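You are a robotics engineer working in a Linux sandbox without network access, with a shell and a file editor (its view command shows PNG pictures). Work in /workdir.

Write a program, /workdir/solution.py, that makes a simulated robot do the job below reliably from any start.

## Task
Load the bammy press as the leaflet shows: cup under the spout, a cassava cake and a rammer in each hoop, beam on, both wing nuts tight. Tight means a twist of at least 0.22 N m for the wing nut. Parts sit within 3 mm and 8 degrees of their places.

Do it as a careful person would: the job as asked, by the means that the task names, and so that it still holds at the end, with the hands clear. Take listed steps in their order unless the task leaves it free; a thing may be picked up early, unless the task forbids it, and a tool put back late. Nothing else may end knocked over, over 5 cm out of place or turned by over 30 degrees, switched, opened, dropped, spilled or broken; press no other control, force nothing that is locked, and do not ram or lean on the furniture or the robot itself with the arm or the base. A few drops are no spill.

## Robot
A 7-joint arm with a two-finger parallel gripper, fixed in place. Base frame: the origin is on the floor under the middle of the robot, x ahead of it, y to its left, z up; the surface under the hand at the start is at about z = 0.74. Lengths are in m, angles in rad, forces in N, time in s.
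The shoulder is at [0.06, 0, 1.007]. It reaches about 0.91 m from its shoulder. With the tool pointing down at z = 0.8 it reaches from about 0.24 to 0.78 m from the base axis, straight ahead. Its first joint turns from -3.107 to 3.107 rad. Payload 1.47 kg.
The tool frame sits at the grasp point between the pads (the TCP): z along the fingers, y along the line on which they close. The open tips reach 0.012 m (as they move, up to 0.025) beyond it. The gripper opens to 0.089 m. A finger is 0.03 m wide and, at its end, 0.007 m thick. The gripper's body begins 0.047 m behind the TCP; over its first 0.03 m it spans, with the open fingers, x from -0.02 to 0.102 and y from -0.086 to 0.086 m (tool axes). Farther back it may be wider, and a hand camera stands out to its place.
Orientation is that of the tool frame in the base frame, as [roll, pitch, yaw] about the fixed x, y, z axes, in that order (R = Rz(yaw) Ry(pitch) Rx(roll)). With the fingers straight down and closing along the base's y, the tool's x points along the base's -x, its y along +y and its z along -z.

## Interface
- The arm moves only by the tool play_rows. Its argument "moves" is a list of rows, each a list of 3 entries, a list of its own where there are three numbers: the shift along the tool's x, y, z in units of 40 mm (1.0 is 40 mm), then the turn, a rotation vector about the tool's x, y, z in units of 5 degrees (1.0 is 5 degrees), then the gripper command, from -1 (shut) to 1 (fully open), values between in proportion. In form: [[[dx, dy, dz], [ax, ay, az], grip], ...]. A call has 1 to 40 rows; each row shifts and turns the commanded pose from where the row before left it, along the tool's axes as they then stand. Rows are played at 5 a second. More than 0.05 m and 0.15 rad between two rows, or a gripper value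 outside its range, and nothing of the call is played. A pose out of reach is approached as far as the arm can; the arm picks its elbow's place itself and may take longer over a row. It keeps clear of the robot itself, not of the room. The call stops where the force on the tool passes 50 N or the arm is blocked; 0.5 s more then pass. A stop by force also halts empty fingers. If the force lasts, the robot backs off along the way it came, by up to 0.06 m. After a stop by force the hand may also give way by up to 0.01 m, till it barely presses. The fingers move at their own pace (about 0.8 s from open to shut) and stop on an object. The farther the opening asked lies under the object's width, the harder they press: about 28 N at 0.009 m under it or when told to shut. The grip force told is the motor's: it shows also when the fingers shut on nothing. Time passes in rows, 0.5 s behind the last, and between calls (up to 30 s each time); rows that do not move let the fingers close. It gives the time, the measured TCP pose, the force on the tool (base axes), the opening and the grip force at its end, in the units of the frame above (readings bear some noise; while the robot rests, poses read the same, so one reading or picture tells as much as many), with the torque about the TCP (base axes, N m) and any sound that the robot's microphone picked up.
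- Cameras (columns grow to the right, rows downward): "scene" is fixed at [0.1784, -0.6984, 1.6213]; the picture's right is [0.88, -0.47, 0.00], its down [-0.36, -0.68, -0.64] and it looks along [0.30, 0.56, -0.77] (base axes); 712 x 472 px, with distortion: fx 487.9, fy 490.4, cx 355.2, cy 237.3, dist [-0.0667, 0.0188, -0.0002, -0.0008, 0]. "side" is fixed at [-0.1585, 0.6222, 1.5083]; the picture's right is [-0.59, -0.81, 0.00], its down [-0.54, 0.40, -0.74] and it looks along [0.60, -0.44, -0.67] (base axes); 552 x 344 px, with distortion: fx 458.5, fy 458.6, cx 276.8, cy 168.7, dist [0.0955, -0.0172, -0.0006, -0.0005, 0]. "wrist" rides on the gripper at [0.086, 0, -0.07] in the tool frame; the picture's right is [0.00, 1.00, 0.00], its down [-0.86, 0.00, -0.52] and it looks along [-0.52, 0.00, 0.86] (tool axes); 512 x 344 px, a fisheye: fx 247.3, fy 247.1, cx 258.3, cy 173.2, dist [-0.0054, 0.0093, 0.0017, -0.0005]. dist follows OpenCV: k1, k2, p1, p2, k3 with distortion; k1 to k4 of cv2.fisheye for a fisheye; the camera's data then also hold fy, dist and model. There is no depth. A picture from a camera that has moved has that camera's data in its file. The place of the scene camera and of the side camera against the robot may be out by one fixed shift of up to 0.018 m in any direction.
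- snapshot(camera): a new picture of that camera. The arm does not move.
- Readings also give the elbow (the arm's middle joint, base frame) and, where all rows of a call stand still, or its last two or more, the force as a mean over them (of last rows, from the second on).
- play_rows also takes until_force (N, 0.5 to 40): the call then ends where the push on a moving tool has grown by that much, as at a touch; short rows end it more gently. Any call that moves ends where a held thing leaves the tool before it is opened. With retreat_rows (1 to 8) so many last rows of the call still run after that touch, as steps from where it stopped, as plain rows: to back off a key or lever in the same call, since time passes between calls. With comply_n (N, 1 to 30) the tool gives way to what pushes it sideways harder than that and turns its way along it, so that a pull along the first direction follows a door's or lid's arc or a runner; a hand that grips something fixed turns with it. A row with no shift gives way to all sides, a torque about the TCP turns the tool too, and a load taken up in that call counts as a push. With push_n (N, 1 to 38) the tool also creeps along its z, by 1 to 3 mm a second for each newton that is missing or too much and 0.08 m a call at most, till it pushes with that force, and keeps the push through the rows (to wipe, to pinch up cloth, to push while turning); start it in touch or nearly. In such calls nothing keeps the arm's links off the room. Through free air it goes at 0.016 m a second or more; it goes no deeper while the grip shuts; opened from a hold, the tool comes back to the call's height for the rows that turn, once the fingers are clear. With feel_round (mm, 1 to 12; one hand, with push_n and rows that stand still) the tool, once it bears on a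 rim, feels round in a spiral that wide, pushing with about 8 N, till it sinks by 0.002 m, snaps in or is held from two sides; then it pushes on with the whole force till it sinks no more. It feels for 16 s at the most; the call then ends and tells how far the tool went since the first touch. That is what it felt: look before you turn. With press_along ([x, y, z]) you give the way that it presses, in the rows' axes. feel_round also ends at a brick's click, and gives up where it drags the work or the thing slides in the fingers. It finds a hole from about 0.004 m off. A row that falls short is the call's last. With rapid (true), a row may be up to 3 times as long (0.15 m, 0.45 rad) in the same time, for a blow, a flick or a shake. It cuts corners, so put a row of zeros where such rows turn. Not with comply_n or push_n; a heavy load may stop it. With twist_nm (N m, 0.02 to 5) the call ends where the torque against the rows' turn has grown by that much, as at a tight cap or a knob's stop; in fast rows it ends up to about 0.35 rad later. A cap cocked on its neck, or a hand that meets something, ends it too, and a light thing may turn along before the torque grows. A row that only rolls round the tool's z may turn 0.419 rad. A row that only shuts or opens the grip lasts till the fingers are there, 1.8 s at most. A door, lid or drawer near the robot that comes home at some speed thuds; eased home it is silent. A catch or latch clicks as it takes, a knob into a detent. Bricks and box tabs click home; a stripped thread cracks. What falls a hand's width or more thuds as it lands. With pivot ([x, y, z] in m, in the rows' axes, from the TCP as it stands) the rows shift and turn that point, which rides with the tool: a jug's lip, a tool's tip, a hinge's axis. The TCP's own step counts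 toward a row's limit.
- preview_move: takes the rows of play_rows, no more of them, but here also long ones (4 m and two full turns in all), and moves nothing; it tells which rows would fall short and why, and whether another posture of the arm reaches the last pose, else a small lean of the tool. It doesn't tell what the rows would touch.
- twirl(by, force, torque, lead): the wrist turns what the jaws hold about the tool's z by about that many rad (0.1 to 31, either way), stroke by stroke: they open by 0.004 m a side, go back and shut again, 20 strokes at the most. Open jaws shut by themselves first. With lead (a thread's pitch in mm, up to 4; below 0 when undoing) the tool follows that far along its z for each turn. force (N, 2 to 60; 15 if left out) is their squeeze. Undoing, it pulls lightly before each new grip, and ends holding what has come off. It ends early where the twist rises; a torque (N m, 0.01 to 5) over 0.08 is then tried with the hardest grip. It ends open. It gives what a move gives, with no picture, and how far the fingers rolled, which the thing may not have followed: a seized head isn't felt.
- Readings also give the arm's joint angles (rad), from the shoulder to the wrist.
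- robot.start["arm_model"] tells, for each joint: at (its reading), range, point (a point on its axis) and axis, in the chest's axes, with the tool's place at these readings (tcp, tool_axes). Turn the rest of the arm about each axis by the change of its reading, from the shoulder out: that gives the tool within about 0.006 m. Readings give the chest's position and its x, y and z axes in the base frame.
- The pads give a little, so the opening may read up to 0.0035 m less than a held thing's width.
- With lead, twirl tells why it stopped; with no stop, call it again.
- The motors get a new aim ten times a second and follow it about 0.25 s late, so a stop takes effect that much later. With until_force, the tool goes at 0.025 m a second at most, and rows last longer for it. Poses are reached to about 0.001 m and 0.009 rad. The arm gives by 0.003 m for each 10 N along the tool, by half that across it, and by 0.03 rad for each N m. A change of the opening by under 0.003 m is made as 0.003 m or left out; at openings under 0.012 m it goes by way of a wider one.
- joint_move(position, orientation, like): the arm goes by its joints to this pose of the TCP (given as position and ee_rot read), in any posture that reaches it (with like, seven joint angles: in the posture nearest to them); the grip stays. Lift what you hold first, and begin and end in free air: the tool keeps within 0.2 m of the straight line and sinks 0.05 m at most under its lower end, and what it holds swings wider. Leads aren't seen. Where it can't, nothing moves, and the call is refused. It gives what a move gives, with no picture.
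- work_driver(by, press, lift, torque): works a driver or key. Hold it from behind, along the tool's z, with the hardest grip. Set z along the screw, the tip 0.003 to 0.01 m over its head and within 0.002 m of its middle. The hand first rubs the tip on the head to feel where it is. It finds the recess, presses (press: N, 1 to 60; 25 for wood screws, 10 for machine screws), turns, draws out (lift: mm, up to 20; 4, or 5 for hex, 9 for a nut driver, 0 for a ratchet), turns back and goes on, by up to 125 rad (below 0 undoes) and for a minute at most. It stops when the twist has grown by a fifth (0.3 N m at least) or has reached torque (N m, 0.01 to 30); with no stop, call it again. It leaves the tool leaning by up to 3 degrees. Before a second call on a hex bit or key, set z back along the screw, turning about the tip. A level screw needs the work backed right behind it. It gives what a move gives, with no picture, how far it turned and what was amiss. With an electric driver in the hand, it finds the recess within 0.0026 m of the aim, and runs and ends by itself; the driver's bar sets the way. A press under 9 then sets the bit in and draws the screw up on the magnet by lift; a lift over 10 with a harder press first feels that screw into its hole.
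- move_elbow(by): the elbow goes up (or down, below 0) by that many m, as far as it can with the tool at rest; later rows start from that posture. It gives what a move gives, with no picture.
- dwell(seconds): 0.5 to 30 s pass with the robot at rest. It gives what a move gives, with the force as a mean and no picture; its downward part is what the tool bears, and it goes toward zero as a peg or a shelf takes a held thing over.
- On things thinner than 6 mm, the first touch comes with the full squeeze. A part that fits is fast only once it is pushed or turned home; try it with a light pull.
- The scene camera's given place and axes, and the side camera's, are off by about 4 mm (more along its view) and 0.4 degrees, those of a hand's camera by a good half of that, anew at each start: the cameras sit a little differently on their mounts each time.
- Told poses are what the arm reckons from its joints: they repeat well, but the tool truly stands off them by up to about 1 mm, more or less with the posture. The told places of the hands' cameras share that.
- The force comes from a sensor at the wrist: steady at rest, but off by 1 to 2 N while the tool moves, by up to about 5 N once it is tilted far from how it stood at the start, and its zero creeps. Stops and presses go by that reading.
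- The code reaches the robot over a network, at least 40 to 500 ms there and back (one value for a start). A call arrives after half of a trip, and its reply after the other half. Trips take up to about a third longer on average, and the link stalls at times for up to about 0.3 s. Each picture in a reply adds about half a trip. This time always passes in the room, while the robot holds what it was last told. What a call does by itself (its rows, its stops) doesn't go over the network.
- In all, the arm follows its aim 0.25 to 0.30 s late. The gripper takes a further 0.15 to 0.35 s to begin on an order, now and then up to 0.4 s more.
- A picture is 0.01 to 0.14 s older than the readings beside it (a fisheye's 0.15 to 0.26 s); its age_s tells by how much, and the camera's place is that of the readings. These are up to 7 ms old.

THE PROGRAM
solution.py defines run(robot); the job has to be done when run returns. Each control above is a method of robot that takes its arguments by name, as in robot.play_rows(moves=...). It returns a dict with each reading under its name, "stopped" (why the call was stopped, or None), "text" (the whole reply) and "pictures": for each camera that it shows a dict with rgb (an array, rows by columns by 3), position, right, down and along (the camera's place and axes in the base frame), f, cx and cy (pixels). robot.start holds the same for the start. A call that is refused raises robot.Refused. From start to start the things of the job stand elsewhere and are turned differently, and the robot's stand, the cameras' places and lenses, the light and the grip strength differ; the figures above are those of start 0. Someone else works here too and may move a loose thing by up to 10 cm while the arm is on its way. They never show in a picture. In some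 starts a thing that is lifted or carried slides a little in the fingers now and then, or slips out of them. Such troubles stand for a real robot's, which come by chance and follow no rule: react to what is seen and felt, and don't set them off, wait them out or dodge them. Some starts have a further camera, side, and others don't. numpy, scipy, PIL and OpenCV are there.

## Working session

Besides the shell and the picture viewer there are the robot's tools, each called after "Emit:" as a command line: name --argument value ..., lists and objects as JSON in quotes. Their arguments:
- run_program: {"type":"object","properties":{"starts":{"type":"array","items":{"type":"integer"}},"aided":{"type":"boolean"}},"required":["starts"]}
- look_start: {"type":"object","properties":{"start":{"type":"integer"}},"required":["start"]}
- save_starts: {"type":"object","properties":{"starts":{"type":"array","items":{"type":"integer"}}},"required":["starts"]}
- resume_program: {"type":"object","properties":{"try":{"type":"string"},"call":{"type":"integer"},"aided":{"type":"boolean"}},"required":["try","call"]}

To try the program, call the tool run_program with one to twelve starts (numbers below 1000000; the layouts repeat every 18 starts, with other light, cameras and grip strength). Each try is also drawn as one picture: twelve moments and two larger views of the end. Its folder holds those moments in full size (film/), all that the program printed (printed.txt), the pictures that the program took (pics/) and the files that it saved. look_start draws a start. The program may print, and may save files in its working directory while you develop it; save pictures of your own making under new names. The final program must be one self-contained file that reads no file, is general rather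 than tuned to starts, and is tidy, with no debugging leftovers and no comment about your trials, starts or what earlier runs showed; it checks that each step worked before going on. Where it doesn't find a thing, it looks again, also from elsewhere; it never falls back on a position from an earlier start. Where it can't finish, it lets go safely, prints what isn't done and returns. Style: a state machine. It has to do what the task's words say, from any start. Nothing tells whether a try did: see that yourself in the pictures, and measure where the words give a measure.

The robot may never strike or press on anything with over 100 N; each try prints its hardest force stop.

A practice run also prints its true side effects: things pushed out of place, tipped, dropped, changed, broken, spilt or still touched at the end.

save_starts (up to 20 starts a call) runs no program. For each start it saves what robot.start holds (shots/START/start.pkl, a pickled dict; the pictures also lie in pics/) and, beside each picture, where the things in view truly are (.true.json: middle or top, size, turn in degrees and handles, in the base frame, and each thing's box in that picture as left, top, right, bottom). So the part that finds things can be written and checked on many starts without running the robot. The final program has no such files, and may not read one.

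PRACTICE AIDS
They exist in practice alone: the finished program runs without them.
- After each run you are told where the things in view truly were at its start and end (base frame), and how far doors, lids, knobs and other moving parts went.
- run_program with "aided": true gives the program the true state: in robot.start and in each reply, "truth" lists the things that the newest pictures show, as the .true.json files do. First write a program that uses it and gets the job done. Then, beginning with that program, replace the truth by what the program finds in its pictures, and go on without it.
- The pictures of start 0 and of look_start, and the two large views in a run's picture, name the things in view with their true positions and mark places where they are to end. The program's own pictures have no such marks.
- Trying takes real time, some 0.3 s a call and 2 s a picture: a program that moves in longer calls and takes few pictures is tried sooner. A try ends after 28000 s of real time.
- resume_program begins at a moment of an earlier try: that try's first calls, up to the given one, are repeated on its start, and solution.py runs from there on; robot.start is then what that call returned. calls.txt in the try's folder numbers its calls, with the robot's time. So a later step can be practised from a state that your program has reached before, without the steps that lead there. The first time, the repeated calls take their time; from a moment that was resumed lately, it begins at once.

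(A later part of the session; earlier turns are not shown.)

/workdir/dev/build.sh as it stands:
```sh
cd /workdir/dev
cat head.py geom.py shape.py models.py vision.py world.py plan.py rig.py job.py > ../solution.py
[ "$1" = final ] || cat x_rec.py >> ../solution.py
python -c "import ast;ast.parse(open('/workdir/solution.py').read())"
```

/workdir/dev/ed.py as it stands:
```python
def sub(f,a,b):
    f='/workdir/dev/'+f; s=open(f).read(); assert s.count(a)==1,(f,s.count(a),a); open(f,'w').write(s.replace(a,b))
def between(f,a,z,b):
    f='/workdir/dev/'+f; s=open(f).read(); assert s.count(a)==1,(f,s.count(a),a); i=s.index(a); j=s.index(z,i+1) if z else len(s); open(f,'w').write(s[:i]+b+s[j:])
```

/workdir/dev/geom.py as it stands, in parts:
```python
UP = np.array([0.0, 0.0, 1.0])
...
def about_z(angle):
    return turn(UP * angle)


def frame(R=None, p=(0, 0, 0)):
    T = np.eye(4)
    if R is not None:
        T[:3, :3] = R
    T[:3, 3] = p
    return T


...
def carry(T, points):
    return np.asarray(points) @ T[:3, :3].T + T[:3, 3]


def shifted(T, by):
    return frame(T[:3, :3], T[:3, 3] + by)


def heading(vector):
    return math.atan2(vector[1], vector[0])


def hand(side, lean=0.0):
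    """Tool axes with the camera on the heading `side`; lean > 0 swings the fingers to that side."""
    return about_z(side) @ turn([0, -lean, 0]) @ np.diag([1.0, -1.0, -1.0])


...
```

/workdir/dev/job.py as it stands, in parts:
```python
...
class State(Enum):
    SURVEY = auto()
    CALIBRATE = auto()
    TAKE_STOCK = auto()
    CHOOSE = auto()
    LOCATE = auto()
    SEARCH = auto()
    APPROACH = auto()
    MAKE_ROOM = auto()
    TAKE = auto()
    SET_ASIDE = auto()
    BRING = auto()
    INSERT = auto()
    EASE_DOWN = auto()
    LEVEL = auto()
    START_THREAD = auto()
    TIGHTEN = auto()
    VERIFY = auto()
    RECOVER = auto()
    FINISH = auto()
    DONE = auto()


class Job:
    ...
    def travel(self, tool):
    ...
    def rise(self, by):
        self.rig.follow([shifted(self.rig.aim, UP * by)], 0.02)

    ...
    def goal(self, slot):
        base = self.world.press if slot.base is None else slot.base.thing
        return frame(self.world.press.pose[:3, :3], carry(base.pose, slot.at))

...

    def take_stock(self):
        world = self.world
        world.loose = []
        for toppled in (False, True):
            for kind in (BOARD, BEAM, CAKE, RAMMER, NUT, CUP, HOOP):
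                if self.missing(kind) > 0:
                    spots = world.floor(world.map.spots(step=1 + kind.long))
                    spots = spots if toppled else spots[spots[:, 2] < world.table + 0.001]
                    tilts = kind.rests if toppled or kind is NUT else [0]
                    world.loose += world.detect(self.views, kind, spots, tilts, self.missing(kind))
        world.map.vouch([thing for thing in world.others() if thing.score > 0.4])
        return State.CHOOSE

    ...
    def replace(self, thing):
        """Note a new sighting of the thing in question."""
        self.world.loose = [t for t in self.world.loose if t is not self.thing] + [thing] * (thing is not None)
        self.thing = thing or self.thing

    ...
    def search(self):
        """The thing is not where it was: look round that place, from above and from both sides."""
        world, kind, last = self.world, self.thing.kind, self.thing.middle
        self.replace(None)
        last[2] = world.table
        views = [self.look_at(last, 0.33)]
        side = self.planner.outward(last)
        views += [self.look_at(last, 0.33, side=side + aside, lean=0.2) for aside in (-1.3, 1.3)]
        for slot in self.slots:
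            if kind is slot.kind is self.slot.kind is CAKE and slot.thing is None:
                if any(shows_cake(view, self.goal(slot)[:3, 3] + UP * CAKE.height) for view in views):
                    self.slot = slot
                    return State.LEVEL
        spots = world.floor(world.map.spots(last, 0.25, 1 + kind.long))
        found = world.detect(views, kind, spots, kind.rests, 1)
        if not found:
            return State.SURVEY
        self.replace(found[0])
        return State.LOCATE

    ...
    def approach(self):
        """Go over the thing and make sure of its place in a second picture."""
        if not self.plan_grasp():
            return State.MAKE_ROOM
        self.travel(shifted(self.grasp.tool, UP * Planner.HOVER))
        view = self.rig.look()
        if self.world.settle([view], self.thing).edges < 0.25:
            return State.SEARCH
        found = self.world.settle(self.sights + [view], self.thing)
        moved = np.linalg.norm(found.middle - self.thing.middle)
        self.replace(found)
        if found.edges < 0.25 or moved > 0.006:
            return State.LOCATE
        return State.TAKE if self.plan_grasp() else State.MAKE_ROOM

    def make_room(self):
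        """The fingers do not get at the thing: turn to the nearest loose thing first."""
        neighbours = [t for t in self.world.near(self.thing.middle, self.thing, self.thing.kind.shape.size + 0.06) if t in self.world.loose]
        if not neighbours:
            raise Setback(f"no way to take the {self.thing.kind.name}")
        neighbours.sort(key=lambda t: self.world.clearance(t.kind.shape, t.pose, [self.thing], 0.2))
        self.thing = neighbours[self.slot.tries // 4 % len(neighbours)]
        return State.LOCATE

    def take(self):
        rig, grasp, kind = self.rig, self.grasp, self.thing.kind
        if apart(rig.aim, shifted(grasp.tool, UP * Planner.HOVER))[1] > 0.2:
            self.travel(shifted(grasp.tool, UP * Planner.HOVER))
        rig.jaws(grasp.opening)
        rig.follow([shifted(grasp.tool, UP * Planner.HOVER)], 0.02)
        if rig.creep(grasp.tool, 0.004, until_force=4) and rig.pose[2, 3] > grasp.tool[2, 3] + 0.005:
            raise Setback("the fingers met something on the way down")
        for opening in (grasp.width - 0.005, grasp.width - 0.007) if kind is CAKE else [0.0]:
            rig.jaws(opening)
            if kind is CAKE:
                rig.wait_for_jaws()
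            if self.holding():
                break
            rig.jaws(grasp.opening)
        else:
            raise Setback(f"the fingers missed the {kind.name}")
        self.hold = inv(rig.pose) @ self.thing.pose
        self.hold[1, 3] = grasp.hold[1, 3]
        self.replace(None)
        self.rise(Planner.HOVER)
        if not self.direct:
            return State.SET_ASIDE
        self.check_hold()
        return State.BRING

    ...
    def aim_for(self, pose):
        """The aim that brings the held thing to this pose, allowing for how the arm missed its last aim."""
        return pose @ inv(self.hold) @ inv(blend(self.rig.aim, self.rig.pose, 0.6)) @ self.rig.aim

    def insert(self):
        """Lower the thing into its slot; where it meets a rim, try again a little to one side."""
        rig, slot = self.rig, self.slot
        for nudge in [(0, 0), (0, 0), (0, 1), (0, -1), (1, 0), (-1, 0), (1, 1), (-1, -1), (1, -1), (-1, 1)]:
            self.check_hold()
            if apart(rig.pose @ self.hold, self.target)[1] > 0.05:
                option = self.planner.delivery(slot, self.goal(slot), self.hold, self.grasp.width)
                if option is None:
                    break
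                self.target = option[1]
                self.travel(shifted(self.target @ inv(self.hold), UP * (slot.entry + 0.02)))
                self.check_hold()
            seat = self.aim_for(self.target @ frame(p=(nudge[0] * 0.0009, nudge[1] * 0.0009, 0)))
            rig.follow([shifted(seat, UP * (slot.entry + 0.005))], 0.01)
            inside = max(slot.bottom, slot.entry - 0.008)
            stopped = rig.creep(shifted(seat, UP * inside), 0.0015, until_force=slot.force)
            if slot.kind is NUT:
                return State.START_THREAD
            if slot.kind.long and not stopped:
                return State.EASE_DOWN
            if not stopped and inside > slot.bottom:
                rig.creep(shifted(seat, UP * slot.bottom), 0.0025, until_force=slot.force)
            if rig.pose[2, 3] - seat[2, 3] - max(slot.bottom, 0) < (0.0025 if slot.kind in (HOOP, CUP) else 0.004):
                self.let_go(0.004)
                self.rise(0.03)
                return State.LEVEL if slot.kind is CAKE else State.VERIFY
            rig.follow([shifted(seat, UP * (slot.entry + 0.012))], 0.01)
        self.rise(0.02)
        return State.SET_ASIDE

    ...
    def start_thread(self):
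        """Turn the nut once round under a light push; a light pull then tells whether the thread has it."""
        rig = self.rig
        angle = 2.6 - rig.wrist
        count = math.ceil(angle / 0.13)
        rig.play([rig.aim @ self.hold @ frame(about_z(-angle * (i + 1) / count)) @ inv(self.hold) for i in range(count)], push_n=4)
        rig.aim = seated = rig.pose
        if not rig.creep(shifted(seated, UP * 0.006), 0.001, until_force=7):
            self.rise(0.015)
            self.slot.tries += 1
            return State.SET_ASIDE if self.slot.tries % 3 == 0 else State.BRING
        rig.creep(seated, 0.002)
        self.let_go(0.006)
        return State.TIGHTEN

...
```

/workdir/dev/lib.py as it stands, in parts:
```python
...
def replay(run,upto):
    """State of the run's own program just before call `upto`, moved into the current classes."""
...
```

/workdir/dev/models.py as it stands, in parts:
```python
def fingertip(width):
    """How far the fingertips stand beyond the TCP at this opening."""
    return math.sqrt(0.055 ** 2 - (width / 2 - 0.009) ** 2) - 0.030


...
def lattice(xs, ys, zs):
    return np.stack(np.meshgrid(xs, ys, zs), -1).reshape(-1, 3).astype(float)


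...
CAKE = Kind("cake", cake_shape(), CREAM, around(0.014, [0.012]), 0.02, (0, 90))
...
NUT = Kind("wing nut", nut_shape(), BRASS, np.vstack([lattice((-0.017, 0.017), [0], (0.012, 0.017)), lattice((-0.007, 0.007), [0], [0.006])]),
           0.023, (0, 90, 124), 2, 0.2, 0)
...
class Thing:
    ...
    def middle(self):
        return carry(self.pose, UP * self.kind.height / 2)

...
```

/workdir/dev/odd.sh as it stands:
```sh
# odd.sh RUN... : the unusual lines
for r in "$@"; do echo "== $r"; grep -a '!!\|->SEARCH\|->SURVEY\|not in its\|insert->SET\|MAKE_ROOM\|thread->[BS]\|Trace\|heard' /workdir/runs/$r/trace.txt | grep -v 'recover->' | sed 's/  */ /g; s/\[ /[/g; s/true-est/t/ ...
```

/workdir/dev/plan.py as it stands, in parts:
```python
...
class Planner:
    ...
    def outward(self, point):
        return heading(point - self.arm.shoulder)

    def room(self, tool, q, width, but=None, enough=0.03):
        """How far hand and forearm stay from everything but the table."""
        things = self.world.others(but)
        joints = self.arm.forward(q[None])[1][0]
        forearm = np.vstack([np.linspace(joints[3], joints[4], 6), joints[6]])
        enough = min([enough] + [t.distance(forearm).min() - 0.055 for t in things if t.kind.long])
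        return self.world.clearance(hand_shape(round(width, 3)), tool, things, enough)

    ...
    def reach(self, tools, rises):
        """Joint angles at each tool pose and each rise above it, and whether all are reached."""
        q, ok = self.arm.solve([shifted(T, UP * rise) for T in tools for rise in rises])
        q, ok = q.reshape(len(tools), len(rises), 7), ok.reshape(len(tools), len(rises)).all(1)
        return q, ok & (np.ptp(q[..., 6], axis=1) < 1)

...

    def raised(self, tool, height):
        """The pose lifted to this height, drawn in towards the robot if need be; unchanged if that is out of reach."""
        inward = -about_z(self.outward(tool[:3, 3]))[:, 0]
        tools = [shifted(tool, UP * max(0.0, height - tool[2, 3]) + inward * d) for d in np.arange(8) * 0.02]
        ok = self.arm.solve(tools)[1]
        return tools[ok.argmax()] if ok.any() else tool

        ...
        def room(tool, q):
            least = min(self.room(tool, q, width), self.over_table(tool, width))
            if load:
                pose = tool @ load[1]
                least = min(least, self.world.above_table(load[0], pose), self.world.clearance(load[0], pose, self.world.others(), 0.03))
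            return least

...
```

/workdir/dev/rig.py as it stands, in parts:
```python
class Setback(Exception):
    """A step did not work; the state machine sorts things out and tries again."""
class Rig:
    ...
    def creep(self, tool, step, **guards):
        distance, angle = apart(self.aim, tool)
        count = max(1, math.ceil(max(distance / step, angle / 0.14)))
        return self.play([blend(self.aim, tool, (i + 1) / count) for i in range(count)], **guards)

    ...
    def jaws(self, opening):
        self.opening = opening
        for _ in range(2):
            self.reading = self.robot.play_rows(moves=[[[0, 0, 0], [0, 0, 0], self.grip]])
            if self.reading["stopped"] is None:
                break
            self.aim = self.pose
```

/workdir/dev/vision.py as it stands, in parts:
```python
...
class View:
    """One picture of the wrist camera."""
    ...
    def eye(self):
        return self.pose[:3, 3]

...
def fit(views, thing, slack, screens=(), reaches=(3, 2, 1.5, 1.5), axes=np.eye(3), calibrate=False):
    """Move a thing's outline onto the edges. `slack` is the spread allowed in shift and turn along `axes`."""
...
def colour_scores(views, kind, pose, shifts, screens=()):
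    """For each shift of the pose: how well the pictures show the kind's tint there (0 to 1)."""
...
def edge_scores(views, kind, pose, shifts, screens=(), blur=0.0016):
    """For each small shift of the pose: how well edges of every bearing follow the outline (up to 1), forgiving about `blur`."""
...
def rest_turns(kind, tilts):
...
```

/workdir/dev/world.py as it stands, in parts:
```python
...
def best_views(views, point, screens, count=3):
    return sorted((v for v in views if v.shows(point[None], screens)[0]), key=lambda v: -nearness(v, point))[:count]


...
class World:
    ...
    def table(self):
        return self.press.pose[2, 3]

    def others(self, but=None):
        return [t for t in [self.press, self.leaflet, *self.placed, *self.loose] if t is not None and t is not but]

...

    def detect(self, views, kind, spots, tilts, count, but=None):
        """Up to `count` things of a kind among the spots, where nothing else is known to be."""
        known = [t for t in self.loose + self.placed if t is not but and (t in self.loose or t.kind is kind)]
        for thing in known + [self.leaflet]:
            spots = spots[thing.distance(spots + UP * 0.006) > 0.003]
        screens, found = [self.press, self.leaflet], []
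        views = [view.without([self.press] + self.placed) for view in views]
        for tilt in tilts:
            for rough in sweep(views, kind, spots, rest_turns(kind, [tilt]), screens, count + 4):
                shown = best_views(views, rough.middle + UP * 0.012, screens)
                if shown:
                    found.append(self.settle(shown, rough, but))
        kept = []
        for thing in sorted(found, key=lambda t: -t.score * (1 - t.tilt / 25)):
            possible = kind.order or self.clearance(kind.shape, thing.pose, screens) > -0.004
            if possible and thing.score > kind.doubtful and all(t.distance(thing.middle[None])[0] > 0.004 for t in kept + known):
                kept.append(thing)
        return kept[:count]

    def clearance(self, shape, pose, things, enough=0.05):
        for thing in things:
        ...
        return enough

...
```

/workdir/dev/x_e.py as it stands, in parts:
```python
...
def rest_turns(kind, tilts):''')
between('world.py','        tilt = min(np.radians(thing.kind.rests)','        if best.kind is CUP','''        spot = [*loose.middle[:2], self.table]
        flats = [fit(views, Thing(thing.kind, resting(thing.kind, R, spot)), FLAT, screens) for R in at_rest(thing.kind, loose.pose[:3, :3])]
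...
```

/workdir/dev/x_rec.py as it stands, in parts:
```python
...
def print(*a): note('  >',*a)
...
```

```bash
cd /workdir/dev; cat > /tmp/e.py <<'E'
from ed import *
sub('job.py','''        if not rig.creep(shifted(seated, UP * 0.006), 0.001, until_force=7):
            self.rise(0.015)
''','''        if not rig.creep(shifted(seated, UP * 0.015), 0.001, until_force=7):
            self.rise(0.01)
''')
sub('job.py','''        moved = np.linalg.norm(found.middle - self.thing.middle)
        self.replace(found)
        if found.edges < 0.25 or moved > 0.006:
            return State.LOCATE
''','''        moved = np.linalg.norm(found.middle - self.thing.middle)
        if found.edges < 0.25 or moved > 0.006:
            self.replace(found)
            return State.LOCATE
        if moved < 0.0018 or found.edges > 0.8 * self.thing.edges:
            self.replace(found)
''')
sub('job.py','''        for nudge in [(0, 0), (0, 0), (0, 1), (0, -1), (1, 0), (-1, 0), (1, 1), (-1, -1), (1, -1), (-1, 1)]:
''','''        for along, across in [(0, 0), (0, 0), (1, 0), (-1, 0), (0, 1), (0, -1), (2, 0), (-2, 0), (1, 1), (-1, -1)]:
''')
sub('job.py','''            seat = self.aim_for(self.target @ frame(p=(nudge[0] * 0.0009, nudge[1] * 0.0009, 0)))
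''','''            seat = self.aim_for(shifted(self.target, about_z(heading(rig.aim[:3, 1])) @ [across, along, 0] / 1000))
''')
sub('job.py','''            if slot.kind is NUT:
                return State.START_THREAD
''','''            if slot.kind is NUT and rig.pose[2, 3] - seat[2, 3] < slot.entry + 0.003:
                return State.START_THREAD
''')
sub('job.py','''        found = world.detect(views, kind, spots, kind.rests, 1)
''','''        found = self.lodged(views, kind) or world.detect(views, kind, spots, kind.rests, 1)
''')
sub('job.py','''        world.loose = []
        for toppled''','''        world.loose = self.lodged(self.views, self.slot.kind) if self.slot else []
        for toppled''')
sub('job.py','''    def take_stock(self):
''','''    def lodged(self, views, kind):
        """Things of the kind now due that have got into an open slot, or part of the way in."""
        slots = [slot for slot in self.slots if kind is slot.kind is self.slot.kind is not CAKE and slot.thing is None]
        finds = [self.world.on_way_down(views, kind, self.goal(slot), slot.entry) for slot in slots]
        return [thing for thing in finds if thing.score > kind.doubtful + 0.05]

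    def take_stock(self):
''')
sub('world.py','''    def detect(self''','''    def on_way_down(self, views, kind, goal, entry):
        """The best match for a thing at its goal or straight above it."""
        screens = [self.press] + self.placed
        views = best_views(views, goal[:3, 3] + UP * (entry + kind.height), screens)
        rises, guesses = lattice([0], [0], np.arange(0, entry + 0.002, 0.001)), []
        for R in rest_turns(kind, [0]) if kind is NUT else [np.eye(3)]:
            pose = goal @ frame(R)
            scores = edge_scores(views, kind, pose, rises, screens) * colour_scores(views, kind, pose, rises, screens)
            guesses.append(Thing(kind, shifted(pose, rises[scores.argmax()]), scores.max()))
        best = max(guesses, key=lambda t: t.score)
        return fit(views, best, (0.001, 0.001, 0.002, 0.03, 0.03, 0.1), screens, (6, 4, 3, 2, 1.5)) if views else best

    def detect(self''')
between('job.py','    def make_room(self):','    def take(self):','''    def make_room(self):
        """The fingers do not get at the thing: clear a loose neighbour away first, or else draw the thing into the open."""
        world, thing = self.world, self.thing
        gaps = {t: world.clearance(t.kind.shape, t.pose, [thing], 0.2) for t in world.loose if t is not thing}
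        neighbours = sorted((t for t in gaps if gaps[t] < 0.05), key=gaps.get)
        if not neighbours or self.slot.tries % 5 == 0:
            return State.DRAG
        self.thing = neighbours[self.slot.tries // 4 % len(neighbours)]
        return State.LOCATE

    def drag(self):
        """Press shut fingers lightly on the thing and draw it along the table."""
        rig, thing = self.rig, self.thing
        plan = self.planner.dragging(thing)
        if plan is None:
            raise Setback(f"no way to take the {thing.kind.name}")
        tool, way = plan
        rig.jaws(0.0)
        self.travel(shifted(tool, UP * 0.02))
        if not rig.creep(shifted(tool, UP * -0.008), 0.001, until_force=2.5):
            raise Setback(f"the fingers missed the {thing.kind.name}")
        rig.creep(shifted(rig.aim, way), 0.004, push_n=3, press_along=(-rig.aim[2, :3]).tolist())
        rig.aim = rig.pose
        self.rise(0.03)
        self.replace(Thing(thing.kind, shifted(thing.pose, way)))
        return State.LOCATE

''')
sub('job.py','''    TAKE = auto()
''','''    DRAG = auto()
    TAKE = auto()
''')
sub('plan.py','''    def raised(self''','''    def dragging(self, thing):
        """A tool pose with shut fingers on top of the thing, and a way to draw it that gains room; or None."""
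        world, shape = self.world, thing.kind.shape
        ways = [about_z(a)[:, 0] * 0.035 for a in np.arange(16) * np.pi / 8]
        way = max(ways, key=lambda w: sum(world.clearance(shape, shifted(thing.pose, w * s), world.others(thing)) for s in (0.2, 0.5, 1)))
        top = np.array([*thing.middle[:2], carry(thing.pose, shape.corners)[:, 2].max()])
        turns = [hand(self.outward(top) + aside, lean) for lean in (0, 0.3, -0.3, 0.6) for aside in (0, 0.8, -0.8, 1.6, -1.6, 2.4, -2.4)]
        tools = [frame(R, top - R @ [0.015 * -np.sign(round(R[2, 0], 3)), 0, fingertip(0.0)]) for R in turns]
        q, ok = self.reach(tools + [shifted(tool, way) for tool in tools], (0, 0.03))
        for i in np.flatnonzero(ok.reshape(2, -1).all(0)):
            if all(self.room(shifted(tools[i], by), q[i, 0], 0.0, thing) > 0.003 for by in (0 * way, way, UP * 0.02)):
                return tools[i], way
        return None

    def raised(self''')
E
python3 /tmp/e.py 2>&1 || PYTHONPATH=. python3 /tmp/e.py
cat > x_t.py <<'E'
from lib import *
job,log,pics=replay('020_start3',384)
print(job.planner.dragging(job.thing), job.thing.middle)
job,log,pics=replay('020_start12',457)
cam=job.rig.camera
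for idx in ((90,91,92),range(93,104)):
    V=[View(pics[i]['pic'],pics[i]['width'],cam) for i in idx]
    print([(t.middle,t.score) for t in job.lodged(V,NUT)],[job.world.on_way_down(V,NUT,job.goal(s),s.entry).score for s in job.slots[-2:]])
E
python3 x_t.py
```

```text
Traceback (most recent call last):
  File "/tmp/e.py", line 1, in <module>
    from ed import *
ModuleNotFoundError: No module named 'ed'
(array([[ 0.5009, -0.8655,  0.    ,  0.4754],
       [-0.8655, -0.5009,  0.    , -0.1044],
       [ 0.    ,  0.    , -1.    ,  0.7828],
       [ 0.    ,  0.    ,  0.    ,  1.    ]]), array([-0.035,  0.   ,  0.   ])) [ 0.4754 -0.1044  0.7493]
[(array([ 0.4731, -0.368 ,  0.9056]), np.float64(0.42457330556323375))] [np.float64(0.42457330556323375), np.float64(0.0)]
[(array([ 0.4731, -0.3682,  0.9056]), np.float64(0.3372565678025157))] [np.float64(0.3372565678025157), np.float64(-0.0006504730687732079)]
```

```bash
cd /workdir/dev; PYTHONPATH=. python3 -c "
from ed import *
sub('job.py','shifted(tool, UP * -0.008), 0.001','shifted(tool, UP * -0.012), 0.001')"; sh build.sh; wc ../solution.py
```

```text
 1795 10595 89409 ../solution.py
```

Emit:
run_program --starts '[3,5,6,7,8,9,11,12,14,15,16,17]' --aided true

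```text
start 3: the program ran to its end; ended at 1361 s after 696 calls; force stops 0; side effects: none; picture: runs/027_start3/film.png
truly, at the start (base frame, m): enamel drip cup middle [0.734, -0.102, 0.76], turned -82.0 degrees; drain board middle [0.412, 0.158, 0.749], turned -97.0 degrees; press beam middle [0.399, -0.21, 0.75], turned -88.0 degrees; steel hoop middle [0.429, 0.522, 0.758], turned 138.0 degrees; cassava cake middle [0.606, 0.526, 0.75], turned 69.0 degrees; wooden rammer middle [0.329, -0.216, 0.758], turned -106.0 degrees; steel hoop middle [0.38, 0.407, 0.758], turned 6.0 degrees; cassava cake middle [0.661, 0.24, 0.75], turned -153.0 degrees; wooden rammer middle [0.76, -0.44, 0.758], turned 1.0 degrees; steel hoop middle [0.527, 0.236, 0.758], turned 42.0 degrees; cassava cake middle [0.723, 0.433, 0.75], turned 105.0 degrees; wooden rammer middle [0.647, -0.328, 0.758], turned 84.0 degrees; wing nut middle [0.475, -0.104, 0.749], turned 116.0 degrees; wing nut middle [0.498, -0.347, 0.749], turned -110.0 degrees
truly, at the end (base frame, m): enamel drip cup middle [0.532, 0.0, 0.772], turned -51.0 degrees; drain board middle [0.581, 0.0, 0.807], turned -90.0 degrees; press beam middle [0.595, 0.0, 0.879], turned -90.0 degrees; steel hoop middle [0.595, -0.071, 0.83], turned 18.0 degrees; cassava cake middle [0.595, -0.071, 0.822], turned -20.0 degrees; wooden rammer middle [0.595, 0.07, 0.85], turned -29.0 degrees; steel hoop middle [0.596, 0.069, 0.83], turned -98.0 degrees; cassava cake middle [0.595, 0.0, 0.822], turned -171.0 degrees; wooden rammer middle [0.595, -0.07, 0.85], turned 48.0 degrees; steel hoop middle [0.595, 0.0, 0.83], turned 57.0 degrees; cassava cake middle [0.596, 0.069, 0.822], turned 101.0 degrees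; wooden rammer middle [0.595, 0.0, 0.85], turned 115.0 degrees; wing nut middle [0.595, 0.125, 0.9], turned -121.0 degrees; wing nut middle [0.595, -0.125, 0.9], turned -170.0 degrees
['  > the press is loaded']

start 5: the program ran to its end; ended at 1249 s after 675 calls; force stops 0; side effects: none; picture: runs/027_start5/film.png
truly, at the start (base frame, m): enamel drip cup middle [0.384, -0.036, 0.76], turned 17.0 degrees; drain board middle [0.326, 0.179, 0.749], turned -111.0 degrees; press beam middle [0.305, -0.187, 0.75], turned -95.0 degrees; steel hoop middle [0.706, 0.306, 0.758], turned 79.0 degrees; cassava cake middle [0.355, 0.427, 0.75], turned 2.0 degrees; wooden rammer middle [0.523, -0.265, 0.758], turned 57.0 degrees; steel hoop middle [0.489, 0.29, 0.758], turned -27.0 degrees; cassava cake middle [0.421, 0.515, 0.75], turned 177.0 degrees; wooden rammer middle [0.488, -0.473, 0.758], turned -82.0 degrees; steel hoop middle [0.322, 0.518, 0.758], turned 35.0 degrees; cassava cake middle [0.622, 0.223, 0.75], turned 14.0 degrees; wooden rammer middle [0.713, -0.337, 0.758], turned 148.0 degrees; wing nut middle [0.624, 0.058, 0.749], turned 1.0 degrees; wing nut middle [0.523, -0.357, 0.749], turned -41.0 degrees
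truly, at the end (base frame, m): enamel drip cup middle [0.482, 0.0, 0.772], turned 18.0 degrees; drain board middle [0.531, 0.001, 0.807], turned -90.0 degrees; press beam middle [0.545, -0.001, 0.879], turned 90.0 degrees; steel hoop middle [0.545, 0.071, 0.83], turned 122.0 degrees; cassava cake middle [0.545, 0.07, 0.822], turned -9.0 degrees; wooden rammer middle [0.545, 0.001, 0.85], turned 86.0 degrees; steel hoop middle [0.546, 0.001, 0.83], turned -57.0 degrees; cassava cake middle [0.546, -0.068, 0.822], turned 74.0 degrees; wooden rammer middle [0.547, -0.069, 0.85], turned -66.0 degrees; steel hoop middle [0.546, -0.069, 0.83], turned 43.0 degrees; cassava cake middle [0.545, 0.001, 0.822], turned -2.0 degrees; wooden rammer middle [0.546, 0.071, 0.85], turned -102.0 degrees; wing nut middle [0.545, 0.125, 0.9], turned -127.0 degrees; wing nut middle [0.545, -0.125, 0.9], turned -178.0 degrees
['  > the press is loaded']

start 6: the program ran to its end; ended at 1203 s after 642 calls; force stops 0; side effects: none; picture: runs/027_start6/film.png
truly, at the start (base frame, m): enamel drip cup middle [0.619, -0.106, 0.76], turned -55.0 degrees; drain board middle [0.26, 0.008, 0.749], turned -93.0 degrees; press beam middle [0.267, -0.411, 0.75], turned 106.0 degrees; steel hoop middle [0.608, 0.164, 0.758], turned -152.0 degrees; cassava cake middle [0.29, 0.31, 0.75], turned -118.0 degrees; wooden rammer middle [0.624, -0.442, 0.758], turned -93.0 degrees; steel hoop middle [0.422, 0.079, 0.758], turned 162.0 degrees; cassava cake middle [0.712, 0.261, 0.75], turned 126.0 degrees; wooden rammer middle [0.653, -0.643, 0.758], turned -133.0 degrees; steel hoop middle [0.571, 0.07, 0.758], turned 81.0 degrees; cassava cake middle [0.436, 0.387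, 0.75], turned -112.0 degrees; wooden rammer middle [0.495, -0.609, 0.758], turned -88.0 degrees; wing nut middle [0.469, -0.5, 0.749], turned -32.0 degrees; wing nut middle [0.535, -0.457, 0.749], turned -127.0 degrees
truly, at the end (base frame, m): enamel drip cup middle [0.432, -0.15, 0.772], turned -41.0 degrees; drain board middle [0.481, -0.15, 0.807], turned -90.0 degrees; press beam middle [0.495, -0.15, 0.879], turned 90.0 degrees; steel hoop middle [0.495, -0.22, 0.83], turned 132.0 degrees; cassava cake middle [0.496, -0.08, 0.822], turned 138.0 degrees; wooden rammer middle [0.496, -0.15, 0.85], turned -64.0 degrees; steel hoop middle [0.496, -0.08, 0.83], turned 41.0 degrees; cassava cake middle [0.495, -0.149, 0.822], turned 95.0 degrees; wooden rammer middle [0.495, -0.22, 0.85], turned -118.0 degrees; steel hoop middle [0.495, -0.15, 0.83], turned 51.0 degrees; cassava cake middle [0.496, -0.22, 0.822], turned 158.0 degrees; wooden rammer middle [0.497, -0.08, 0.85], turned -76.0 degrees; wing nut middle [0.495, -0.275, 0.9], turned -178.0 degrees; wing nut middle [0.495, -0.025, 0.9], turned -137.0 degrees
['  > the press is loaded']

start 7: the program ran to its end; ended at 1398 s after 646 calls; force stops 0; side effects: none; picture: runs/027_start7/film.png
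truly, at the start (base frame, m): enamel drip cup middle [0.35, -0.263, 0.76], turned -1.0 degrees; drain board middle [0.287, 0.11, 0.749], turned -96.0 degrees; press beam middle [0.289, -0.295, 0.75], turned -91.0 degrees; steel hoop middle [0.58, 0.011, 0.758], turned -59.0 degrees; cassava cake middle [0.681, 0.184, 0.75], turned 100.0 degrees; wooden rammer middle [0.227, -0.332, 0.758], turned -111.0 degrees; steel hoop middle [0.288, 0.337, 0.758], turned -149.0 degrees; cassava cake middle [0.543, 0.263, 0.752], turned -14.0 degrees; wooden rammer middle [0.664, -0.43, 0.758], turned 55.0 degrees; steel hoop middle [0.527, 0.432, 0.758], turned -109.0 degrees; cassava cake middle [0.741, 0.27, 0.75], turned 144.0 degrees; wooden rammer middle [0.398, -0.48, 0.758], turned -136.0 degrees; wing nut middle [0.495, -0.379, 0.749], turned 67.0 degrees; wing nut middle [0.596, -0.154, 0.749], turned 111.0 degrees; green cutting mat middle [0.46, 0.31, 0.742], turned -90.0 degrees
truly, at the end (base frame, m): enamel drip cup middle [0.431, -0.1, 0.772], turned 14.0 degrees; drain board middle [0.481, -0.1, 0.807], turned -90.0 degrees; press beam middle [0.496, -0.1, 0.879], turned -90.0 degrees; steel hoop middle [0.497, -0.1, 0.83], turned -59.0 degrees; cassava cake middle [0.497, -0.101, 0.822], turned 68.0 degrees; wooden rammer middle [0.497, -0.101, 0.85], turned -67.0 degrees; steel hoop middle [0.496, -0.03, 0.83], turned 91.0 degrees; cassava cake middle [0.496, -0.029, 0.822], turned -80.0 degrees; wooden rammer middle [0.496, -0.03, 0.85], turned 114.0 degrees; steel hoop middle [0.496, -0.17, 0.83], turned 146.0 degrees; cassava cake middle [0.497, -0.17, 0.822], turned 77.0 degrees; wooden rammer middle [0.497, -0.171, 0.85], turned -108.0 degrees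; wing nut middle [0.495, -0.225, 0.9], turned -177.0 degrees; wing nut middle [0.495, 0.025, 0.9], turned 152.0 degrees; leaflet middle [0.745, -0.122, 0.873], turned -85.0 degrees
['  > the press is loaded']

start 8: the program ran to its end; ended at 1437 s after 693 calls; force stops 0; side effects: none; picture: runs/027_start8/film.png
truly, at the start (base frame, m): enamel drip cup middle [0.292, 0.297, 0.76], turned 126.0 degrees; drain board middle [0.091, 0.432, 0.749], turned -42.0 degrees; press beam middle [0.535, -0.006, 0.75], turned 137.0 degrees; steel hoop middle [0.292, 0.609, 0.758], turned 17.0 degrees; cassava cake middle [0.366, 0.641, 0.75], turned 63.0 degrees; wooden rammer middle [0.832, 0.227, 0.758], turned -25.0 degrees; steel hoop middle [0.245, 0.536, 0.758], turned -170.0 degrees; cassava cake middle [-0.03, 0.645, 0.75], turned 138.0 degrees; wooden rammer middle [0.429, 0.225, 0.758], turned 164.0 degrees; steel hoop middle [0.232, 0.804, 0.758], turned -39.0 degrees; cassava cake middle [0.141, 0.816, 0.75], turned -112.0 degrees; wooden rammer middle [0.733, 0.267, 0.758], turned -43.0 degrees; wing nut middle [0.61, 0.187, 0.749], turned 24.0 degrees; wing nut middle [0.693, 0.02, 0.749], turned -13.0 degrees
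truly, at the end (base frame, m): enamel drip cup middle [0.411, 0.34, 0.772], turned 126.0 degrees; drain board middle [0.446, 0.376, 0.807], turned -45.0 degrees; press beam middle [0.456, 0.385, 0.879], turned 135.0 degrees; steel hoop middle [0.407, 0.436, 0.83], turned 47.0 degrees; cassava cake middle [0.457, 0.386, 0.822], turned 49.0 degrees; wooden rammer middle [0.507, 0.336, 0.85], turned -22.0 degrees; steel hoop middle [0.457, 0.386, 0.83], turned 160.0 degrees; cassava cake middle [0.507, 0.337, 0.822], turned 35.0 degrees; wooden rammer middle [0.456, 0.385, 0.85], turned 179.0 degrees; steel hoop middle [0.506, 0.336, 0.83], turned -10.0 degrees; cassava cake middle [0.407, 0.437, 0.822], turned -127.0 degrees; wooden rammer middle [0.408, 0.436, 0.85], turned 18.0 degrees; wing nut middle [0.368, 0.474, 0.9], turned -76.0 degrees; wing nut middle [0.544, 0.297, 0.9], turned -116.0 degrees
['  > the press is loaded']

start 9: the program ran to its end; ended at 1272 s after 690 calls; force stops 0; side effects: none; picture: runs/027_start9/film.png
truly, at the start (base frame, m): enamel drip cup middle [0.228, -0.349, 0.76], turned 6.0 degrees; drain board middle [0.25, 0.311, 0.749], turned 93.0 degrees; press beam middle [0.291, -0.177, 0.75], turned -90.0 degrees; steel hoop middle [0.311, 0.109, 0.758], turned -154.0 degrees; cassava cake middle [0.638, 0.435, 0.75], turned -105.0 degrees; wooden rammer middle [0.495, -0.385, 0.758], turned 47.0 degrees; steel hoop middle [0.621, 0.105, 0.758], turned 3.0 degrees; cassava cake middle [0.586, 0.186, 0.75], turned -11.0 degrees; wooden rammer middle [0.353, -0.307, 0.758], turned -150.0 degrees; steel hoop middle [0.4, 0.297, 0.758], turned -82.0 degrees; cassava cake middle [0.491, 0.312, 0.75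], turned -133.0 degrees; wooden rammer middle [0.374, -0.233, 0.758], turned 44.0 degrees; wing nut middle [0.684, -0.316, 0.749], turned 106.0 degrees; wing nut middle [0.452, -0.276, 0.749], turned -28.0 degrees; green cutting mat middle [0.46, 0.41, 0.742], turned -90.0 degrees
truly, at the end (base frame, m): enamel drip cup middle [0.432, 0.001, 0.772], turned 30.0 degrees; drain board middle [0.48, 0.001, 0.807], turned -90.0 degrees; press beam middle [0.496, 0.0, 0.879], turned 90.0 degrees; steel hoop middle [0.495, 0.071, 0.83], turned 110.0 degrees; cassava cake middle [0.496, -0.068, 0.822], turned 174.0 degrees; wooden rammer middle [0.496, -0.069, 0.85], turned 62.0 degrees; steel hoop middle [0.495, 0.001, 0.83], turned -42.0 degrees; cassava cake middle [0.495, 0.002, 0.822], turned 7.0 degrees; wooden rammer middle [0.496, 0.071, 0.85], turned -72.0 degrees; steel hoop middle [0.496, -0.069, 0.83], turned -67.0 degrees; cassava cake middle [0.495, 0.071, 0.822], turned -123.0 degrees; wooden rammer middle [0.495, 0.002, 0.85], turned 75.0 degrees; wing nut middle [0.495, 0.125, 0.9], turned -124.0 degrees; wing nut middle [0.495, -0.125, 0.9], turned -162.0 degrees; leaflet middle [0.778, -0.04, 0.873], turned -87.0 degrees
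['  > the press is loaded']

start 11: the program ran to its end; ended at 1163 s after 633 calls; force stops 0; side effects: none; picture: runs/027_start11/film.png
truly, at the start (base frame, m): enamel drip cup middle [0.67, -0.164, 0.76], turned -136.0 degrees; drain board middle [0.359, 0.138, 0.749], turned 88.0 degrees; press beam middle [0.355, -0.395, 0.75], turned 94.0 degrees; steel hoop middle [0.49, 0.162, 0.758], turned -8.0 degrees; cassava cake middle [0.529, 0.487, 0.75], turned -144.0 degrees; wooden rammer middle [0.367, -0.118, 0.758], turned -45.0 degrees; steel hoop middle [0.346, 0.439, 0.758], turned 123.0 degrees; cassava cake middle [0.671, 0.203, 0.75], turned -31.0 degrees; wooden rammer middle [0.624, -0.518, 0.758], turned -84.0 degrees; steel hoop middle [0.655, 0.284, 0.758], turned 115.0 degrees; cassava cake middle [0.487, 0.232, 0.75], turned 92.0 degrees; wooden rammer middle [0.636, -0.315, 0.758], turned 8.0 degrees; wing nut middle [0.726, -0.367, 0.749], turned -60.0 degrees; wing nut middle [0.479, -0.313, 0.749], turned 47.0 degrees
truly, at the end (base frame, m): enamel drip cup middle [0.481, -0.05, 0.772], turned -122.0 degrees; drain board middle [0.531, -0.05, 0.807], turned -90.0 degrees; press beam middle [0.545, -0.05, 0.879], turned 90.0 degrees; steel hoop middle [0.546, -0.05, 0.83], turned -99.0 degrees; cassava cake middle [0.546, -0.12, 0.822], turned 123.0 degrees; wooden rammer middle [0.547, -0.049, 0.85], turned -31.0 degrees; steel hoop middle [0.546, -0.119, 0.83], turned 123.0 degrees; cassava cake middle [0.547, -0.05, 0.822], turned -47.0 degrees; wooden rammer middle [0.546, -0.119, 0.85], turned -67.0 degrees; steel hoop middle [0.546, 0.021, 0.83], turned 25.0 degrees; cassava cake middle [0.546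, 0.021, 0.822], turned 102.0 degrees; wooden rammer middle [0.546, 0.02, 0.85], turned 68.0 degrees; wing nut middle [0.545, -0.175, 0.9], turned -179.0 degrees; wing nut middle [0.545, 0.075, 0.9], turned -153.0 degrees
['  > the press is loaded']

start 12: the program ran to its end; ended at 1602 s after 703 calls; force stops 0; side effects: none; picture: runs/027_start12/film.png
truly, at the start (base frame, m): enamel drip cup middle [0.015, -0.687, 0.76], turned -25.0 degrees; drain board middle [0.418, -0.115, 0.749], turned 28.0 degrees; press beam middle [0.091, -0.444, 0.75], turned -135.0 degrees; steel hoop middle [0.568, -0.451, 0.758], turned -178.0 degrees; cassava cake middle [0.637, -0.272, 0.75], turned -64.0 degrees; wooden rammer middle [0.132, -0.51, 0.758], turned -71.0 degrees; steel hoop middle [0.424, -0.563, 0.758], turned 176.0 degrees; cassava cake middle [0.546, -0.308, 0.75], turned -122.0 degrees; wooden rammer middle [0.186, -0.43, 0.758], turned 141.0 degrees; steel hoop middle [0.611, -0.017, 0.758], turned 22.0 degrees; cassava cake middle [0.785, -0.169, 0.753], turned 101.0 degrees; wooden rammer middle [0.315, -0.692, 0.758], turned -115.0 degrees; wing nut middle [0.084, -0.639, 0.749], turned -94.0 degrees; wing nut middle [0.142, -0.735, 0.749], turned -5.0 degrees
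truly, at the end (base frame, m): enamel drip cup middle [0.34, -0.411, 0.772], turned 34.0 degrees; drain board middle [0.376, -0.447, 0.807], turned -135.0 degrees; press beam middle [0.385, -0.457, 0.879], turned -135.0 degrees; steel hoop middle [0.436, -0.408, 0.83], turned 77.0 degrees; cassava cake middle [0.437, -0.408, 0.822], turned -124.0 degrees; wooden rammer middle [0.337, -0.507, 0.85], turned -71.0 degrees; steel hoop middle [0.387, -0.457, 0.83], turned 176.0 degrees; cassava cake middle [0.387, -0.458, 0.822], turned 173.0 degrees; wooden rammer middle [0.387, -0.457, 0.85], turned 155.0 degrees; steel hoop middle [0.337, -0.507, 0.83], turned -88.0 degrees; cassava cake middle [0.338, -0.507, 0.822], turned 11.0 degrees; wooden rammer middle [0.437, -0.409, 0.85], turned -115.0 degrees; wing nut middle [0.474, -0.368, 0.9], turned 170.0 degrees; wing nut middle [0.297, -0.545, 0.9], turned 140.0 degrees; leaflet middle [0.561, -0.676, 0.873], turned -133.0 degrees
['  > the press is loaded']

start 14: the program ran to its end; ended at 1212 s after 671 calls; force stops 0; side effects: none; picture: runs/027_start14/film.png
truly, at the start (base frame, m): enamel drip cup middle [0.547, -0.538, 0.76], turned -33.0 degrees; drain board middle [0.339, 0.0, 0.749], turned 97.0 degrees; press beam middle [0.31, -0.343, 0.75], turned -95.0 degrees; steel hoop middle [0.618, 0.113, 0.758], turned -113.0 degrees; cassava cake middle [0.654, 0.015, 0.75], turned -114.0 degrees; wooden rammer middle [0.486, -0.654, 0.758], turned 86.0 degrees; steel hoop middle [0.638, -0.23, 0.758], turned -3.0 degrees; cassava cake middle [0.706, 0.212, 0.75], turned -94.0 degrees; wooden rammer middle [0.394, -0.209, 0.758], turned 43.0 degrees; steel hoop middle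 [0.637, -0.106, 0.758], turned 176.0 degrees; cassava cake middle [0.54, 0.07, 0.75], turned 159.0 degrees; wooden rammer middle [0.425, -0.502, 0.758], turned 118.0 degrees; wing nut middle [0.495, -0.372, 0.749], turned 171.0 degrees; wing nut middle [0.649, -0.413, 0.749], turned 30.0 degrees
truly, at the end (base frame, m): enamel drip cup middle [0.482, -0.15, 0.772], turned -3.0 degrees; drain board middle [0.531, -0.149, 0.807], turned -90.0 degrees; press beam middle [0.545, -0.15, 0.879], turned -90.0 degrees; steel hoop middle [0.547, -0.219, 0.83], turned 172.0 degrees; cassava cake middle [0.546, -0.149, 0.822], turned -129.0 degrees; wooden rammer middle [0.547, -0.219, 0.85], turned 116.0 degrees; steel hoop middle [0.546, -0.078, 0.83], turned -48.0 degrees; cassava cake middle [0.547, -0.219, 0.822], turned -152.0 degrees; wooden rammer middle [0.547, -0.149, 0.85], turned 43.0 degrees; steel hoop middle [0.547, -0.149, 0.83], turned 176.0 degrees; cassava cake middle [0.545, -0.078, 0.822], turned 62.0 degrees; wooden rammer middle [0.547, -0.079, 0.85], turned 148.0 degrees; wing nut middle [0.545, -0.025, 0.9], turned -140.0 degrees; wing nut middle [0.545, -0.275, 0.9], turned -179.0 degrees; leaflet middle [0.832, -0.097, 0.873], turned -91.0 degrees
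['  > the press is loaded']

start 15: the program ran to its end; ended at 1344 s after 705 calls; force stops 0; side effects: none; picture: runs/027_start15/film.png
truly, at the start (base frame, m): enamel drip cup middle [0.356, -0.216, 0.76], turned -119.0 degrees; drain board middle [0.37, 0.251, 0.749], turned 90.0 degrees; press beam middle [0.42, -0.441, 0.75], turned -81.0 degrees; steel hoop middle [0.736, 0.269, 0.758], turned -88.0 degrees; cassava cake middle [0.503, 0.496, 0.753], turned 42.0 degrees; wooden rammer middle [0.436, -0.184, 0.758], turned -67.0 degrees; steel hoop middle [0.609, 0.246, 0.758], turned -13.0 degrees; cassava cake middle [0.733, 0.17, 0.75], turned -125.0 degrees; wooden rammer middle [0.657, -0.293, 0.758], turned 60.0 degrees; steel hoop middle [0.506, 0.234, 0.758], turned -55.0 degrees; cassava cake middle [0.657, 0.35, 0.75], turned 68.0 degrees; wooden rammer middle [0.417, -0.095, 0.758], turned 124.0 degrees; wing nut middle [0.655, -0.219, 0.749], turned -169.0 degrees; wing nut middle [0.602, -0.392, 0.749], turned 100.0 degrees; green cutting mat middle [0.576, 0.457, 0.742], turned -88.0 degrees
truly, at the end (base frame, m): enamel drip cup middle [0.532, -0.001, 0.772], turned -89.0 degrees; drain board middle [0.581, -0.001, 0.807], turned -90.0 degrees; press beam middle [0.595, 0.0, 0.879], turned -90.0 degrees; steel hoop middle [0.596, -0.07, 0.83], turned -162.0 degrees; cassava cake middle [0.597, -0.069, 0.822], turned -38.0 degrees; wooden rammer middle [0.597, 0.07, 0.85], turned -5.0 degrees; steel hoop middle [0.596, -0.001, 0.83], turned -74.0 degrees; cassava cake middle [0.597, 0.0, 0.822], turned 172.0 degrees; wooden rammer middle [0.597, -0.071, 0.85], turned 60.0 degrees; steel hoop middle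 [0.597, 0.07, 0.83], turned -130.0 degrees; cassava cake middle [0.597, 0.07, 0.822], turned 79.0 degrees; wooden rammer middle [0.596, -0.001, 0.85], turned 140.0 degrees; wing nut middle [0.595, 0.125, 0.9], turned -120.0 degrees; wing nut middle [0.595, -0.125, 0.9], turned -160.0 degrees; leaflet middle [0.88, 0.02, 0.873], turned -89.0 degrees
['  > the press is loaded']

start 16: the program ran to its end; ended at 1802 s after 985 calls; force stops 0; side effects: bammy nut1 on the floor; picture: runs/027_start16/film.png
truly, at the start (base frame, m): enamel drip cup middle [0.627, -0.33, 0.76], turned -124.0 degrees; drain board middle [0.348, 0.021, 0.749], turned -76.0 degrees; press beam middle [0.321, -0.359, 0.75], turned 89.0 degrees; steel hoop middle [0.606, 0.418, 0.758], turned -42.0 degrees; cassava cake middle [0.521, 0.212, 0.75], turned 30.0 degrees; wooden rammer middle [0.639, -0.122, 0.758], turned 78.0 degrees; steel hoop middle [0.641, 0.08, 0.758], turned 91.0 degrees; cassava cake middle [0.52, 0.14, 0.75], turned -169.0 degrees; wooden rammer middle [0.637, -0.452, 0.758], turned 151.0 degrees; steel hoop middle [0.738, 0.263, 0.758], turned 4.0 degrees; cassava cake middle [0.304, 0.393, 0.75], turned 128.0 degrees; wooden rammer middle [0.459, -0.354, 0.758], turned 156.0 degrees; wing nut middle [0.557, -0.454, 0.749], turned -71.0 degrees; wing nut middle [0.406, -0.188, 0.749], turned -166.0 degrees
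truly, at the end (base frame, m): enamel drip cup middle [0.481, -0.099, 0.772], turned -77.0 degrees; drain board middle [0.531, -0.099, 0.807], turned -90.0 degrees; press beam middle [0.546, -0.099, 0.879], turned -90.0 degrees; steel hoop middle [0.546, -0.168, 0.83], turned -12.0 degrees; cassava cake middle [0.544, -0.028, 0.822], turned -44.0 degrees; wooden rammer middle [0.546, -0.099, 0.85], turned 82.0 degrees; steel hoop middle [0.546, -0.098, 0.83], turned 76.0 degrees; cassava cake middle [0.546, -0.098, 0.822], turned 45.0 degrees; wooden rammer middle [0.547, -0.169, 0.85], turned 164.0 degrees; steel hoop middle [0.545, -0.028, 0.83], turned 47.0 degrees; cassava cake middle [0.544, -0.168, 0.822], turned 57.0 degrees; wooden rammer middle [0.546, -0.028, 0.85], turned 170.0 degrees; wing nut middle [-0.534, -0.614, 0.011], turned -74.0 degrees; wing nut middle [0.545, 0.025, 0.9], turned -154.0 degrees
['  > not done: wing nut']

start 17: the program ran to its end; ended at 1213 s after 669 calls; force stops 0; side effects: none; picture: runs/027_start17/film.png
truly, at the start (base frame, m): enamel drip cup middle [0.589, -0.201, 0.76], turned -98.0 degrees; drain board middle [0.324, 0.361, 0.749], turned 100.0 degrees; press beam middle [0.332, -0.168, 0.75], turned -91.0 degrees; steel hoop middle [0.509, 0.575, 0.758], turned 15.0 degrees; cassava cake middle [0.496, 0.298, 0.75], turned 67.0 degrees; wooden rammer middle [0.679, -0.174, 0.758], turned 39.0 degrees; steel hoop middle [0.419, -0.041, 0.758], turned -65.0 degrees; cassava cake middle [0.778, 0.475, 0.75], turned -100.0 degrees; wooden rammer middle [0.44, -0.206, 0.758], turned -137.0 degrees; steel hoop middle [0.641, 0.273, 0.758], turned 143.0 degrees; cassava cake middle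 [0.565, 0.348, 0.75], turned 98.0 degrees; wooden rammer middle [0.622, -0.313, 0.758], turned -22.0 degrees; wing nut middle [0.514, -0.267, 0.749], turned -109.0 degrees; wing nut middle [0.282, -0.171, 0.749], turned 83.0 degrees
truly, at the end (base frame, m): enamel drip cup middle [0.482, 0.05, 0.772], turned -83.0 degrees; drain board middle [0.531, 0.05, 0.807], turned -90.0 degrees; press beam middle [0.545, 0.05, 0.879], turned -90.0 degrees; steel hoop middle [0.546, -0.021, 0.83], turned -91.0 degrees; cassava cake middle [0.545, 0.05, 0.822], turned 22.0 degrees; wooden rammer middle [0.546, 0.049, 0.85], turned 55.0 degrees; steel hoop middle [0.546, 0.05, 0.83], turned -64.0 degrees; cassava cake middle [0.546, -0.02, 0.822], turned -173.0 degrees; wooden rammer middle [0.546, 0.119, 0.85], turned -77.0 degrees; steel hoop middle [0.546, 0.12, 0.83], turned 175.0 degrees; cassava cake middle [0.546, 0.12, 0.822], turned 114.0 degrees; wooden rammer middle [0.546, -0.021, 0.85], turned -22.0 degrees; wing nut middle [0.545, 0.175, 0.9], turned -125.0 degrees; wing nut middle [0.545, -0.075, 0.9], turned -161.0 degrees
['  > the press is loaded']
```

```bash
cd /workdir/dev; N=6 sh odd.sh $(cd ../runs; ls -d 027_*)
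```

```text
== 027_start11
== 027_start12
56 p19 locate->SEARCH 0s cup [14.2 -688. 758.8] tilt 0 sc 0.62 | t [13.2 77.5 0.5] tilt 0
131 p35 take !! stopped in row 4: the held thing left the tool; the commanded pose is now the measured one
388 p79 take !! stopped in row 4: the held thing left the tool; the commanded pose is now the measured one
== 027_start14
== 027_start15
219 p49 take !! stopped in row 1: the held thing left the tool; the commanded pose is now the measured one
248 p54 take !! stopped in row 1: the held thing left the tool; the commanded pose is now the measured one
== 027_start16
59 p20 approach->SEARCH 1s cup [625.4 -330.5 759.9] tilt 0 sc 0.81 | t [-17.8 -72. -0.4] tilt 0 style (0, 0) cost 1.1 di
 ! {'heard': 'thud'}
290 p61 bring !! stopped in row 13: the held thing left the tool; the commanded pose is now the measured one
 ! {'heard': 'thud'}
602 p101 bring !! stopped in row 10: the held thing left the tool; the commanded pose is now the measured one
 ! {'heard': 'thud, thud, thud'}
== 027_start17
143 p36 approach->SEARCH 1s hoop [639.7 270.4 757.5] tilt 0 sc 0.61 | t [9.3 86.4 -0. ] tilt 0 style (0, 0) cost 0.0 dir
== 027_start3
83 p24 approach->MAKE_ROOM 0s drain board [426.4 156.3 748.5] tilt 4 sc 0.50 | t [0.8 0. -1. ] tilt 0
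406 p80 approach->MAKE_ROOM 1s wing nut [475.2 -104.3 749.6] tilt 90 sc 0.64 | t [0.6 0.6 -1.1] tilt 90
428 p83 locate->SEARCH 0s wing nut [564.6 -255.7 751.8] tilt 0 sc 0.00 | t [25.3 11.9 -3.3] tilt 90
== 027_start5
163 p41 approach->SEARCH 1s hoop [322.5 518. 754.9] tilt 0 sc 0.59 | t [8.4 85.4 2.6] tilt 0 style (0, 0) cost 0.0 direc
== 027_start6
== 027_start7
== 027_start8
113 p31 approach->SEARCH 1s hoop [244.8 536.1 758.2] tilt 0 sc 0.54 | t [-52.8 -19.7 -0.5] tilt 0 style (0, 0) cost 0.1 
== 027_start9
249 p53 approach->SEARCH 1s cake [638.4 434.8 749.3] tilt 0 sc 0.75 | t [71.5 -58.9 0.3] tilt 0 style (10, 0) cost 0.9 d
527 p87 choose->SURVEY 0s 
```

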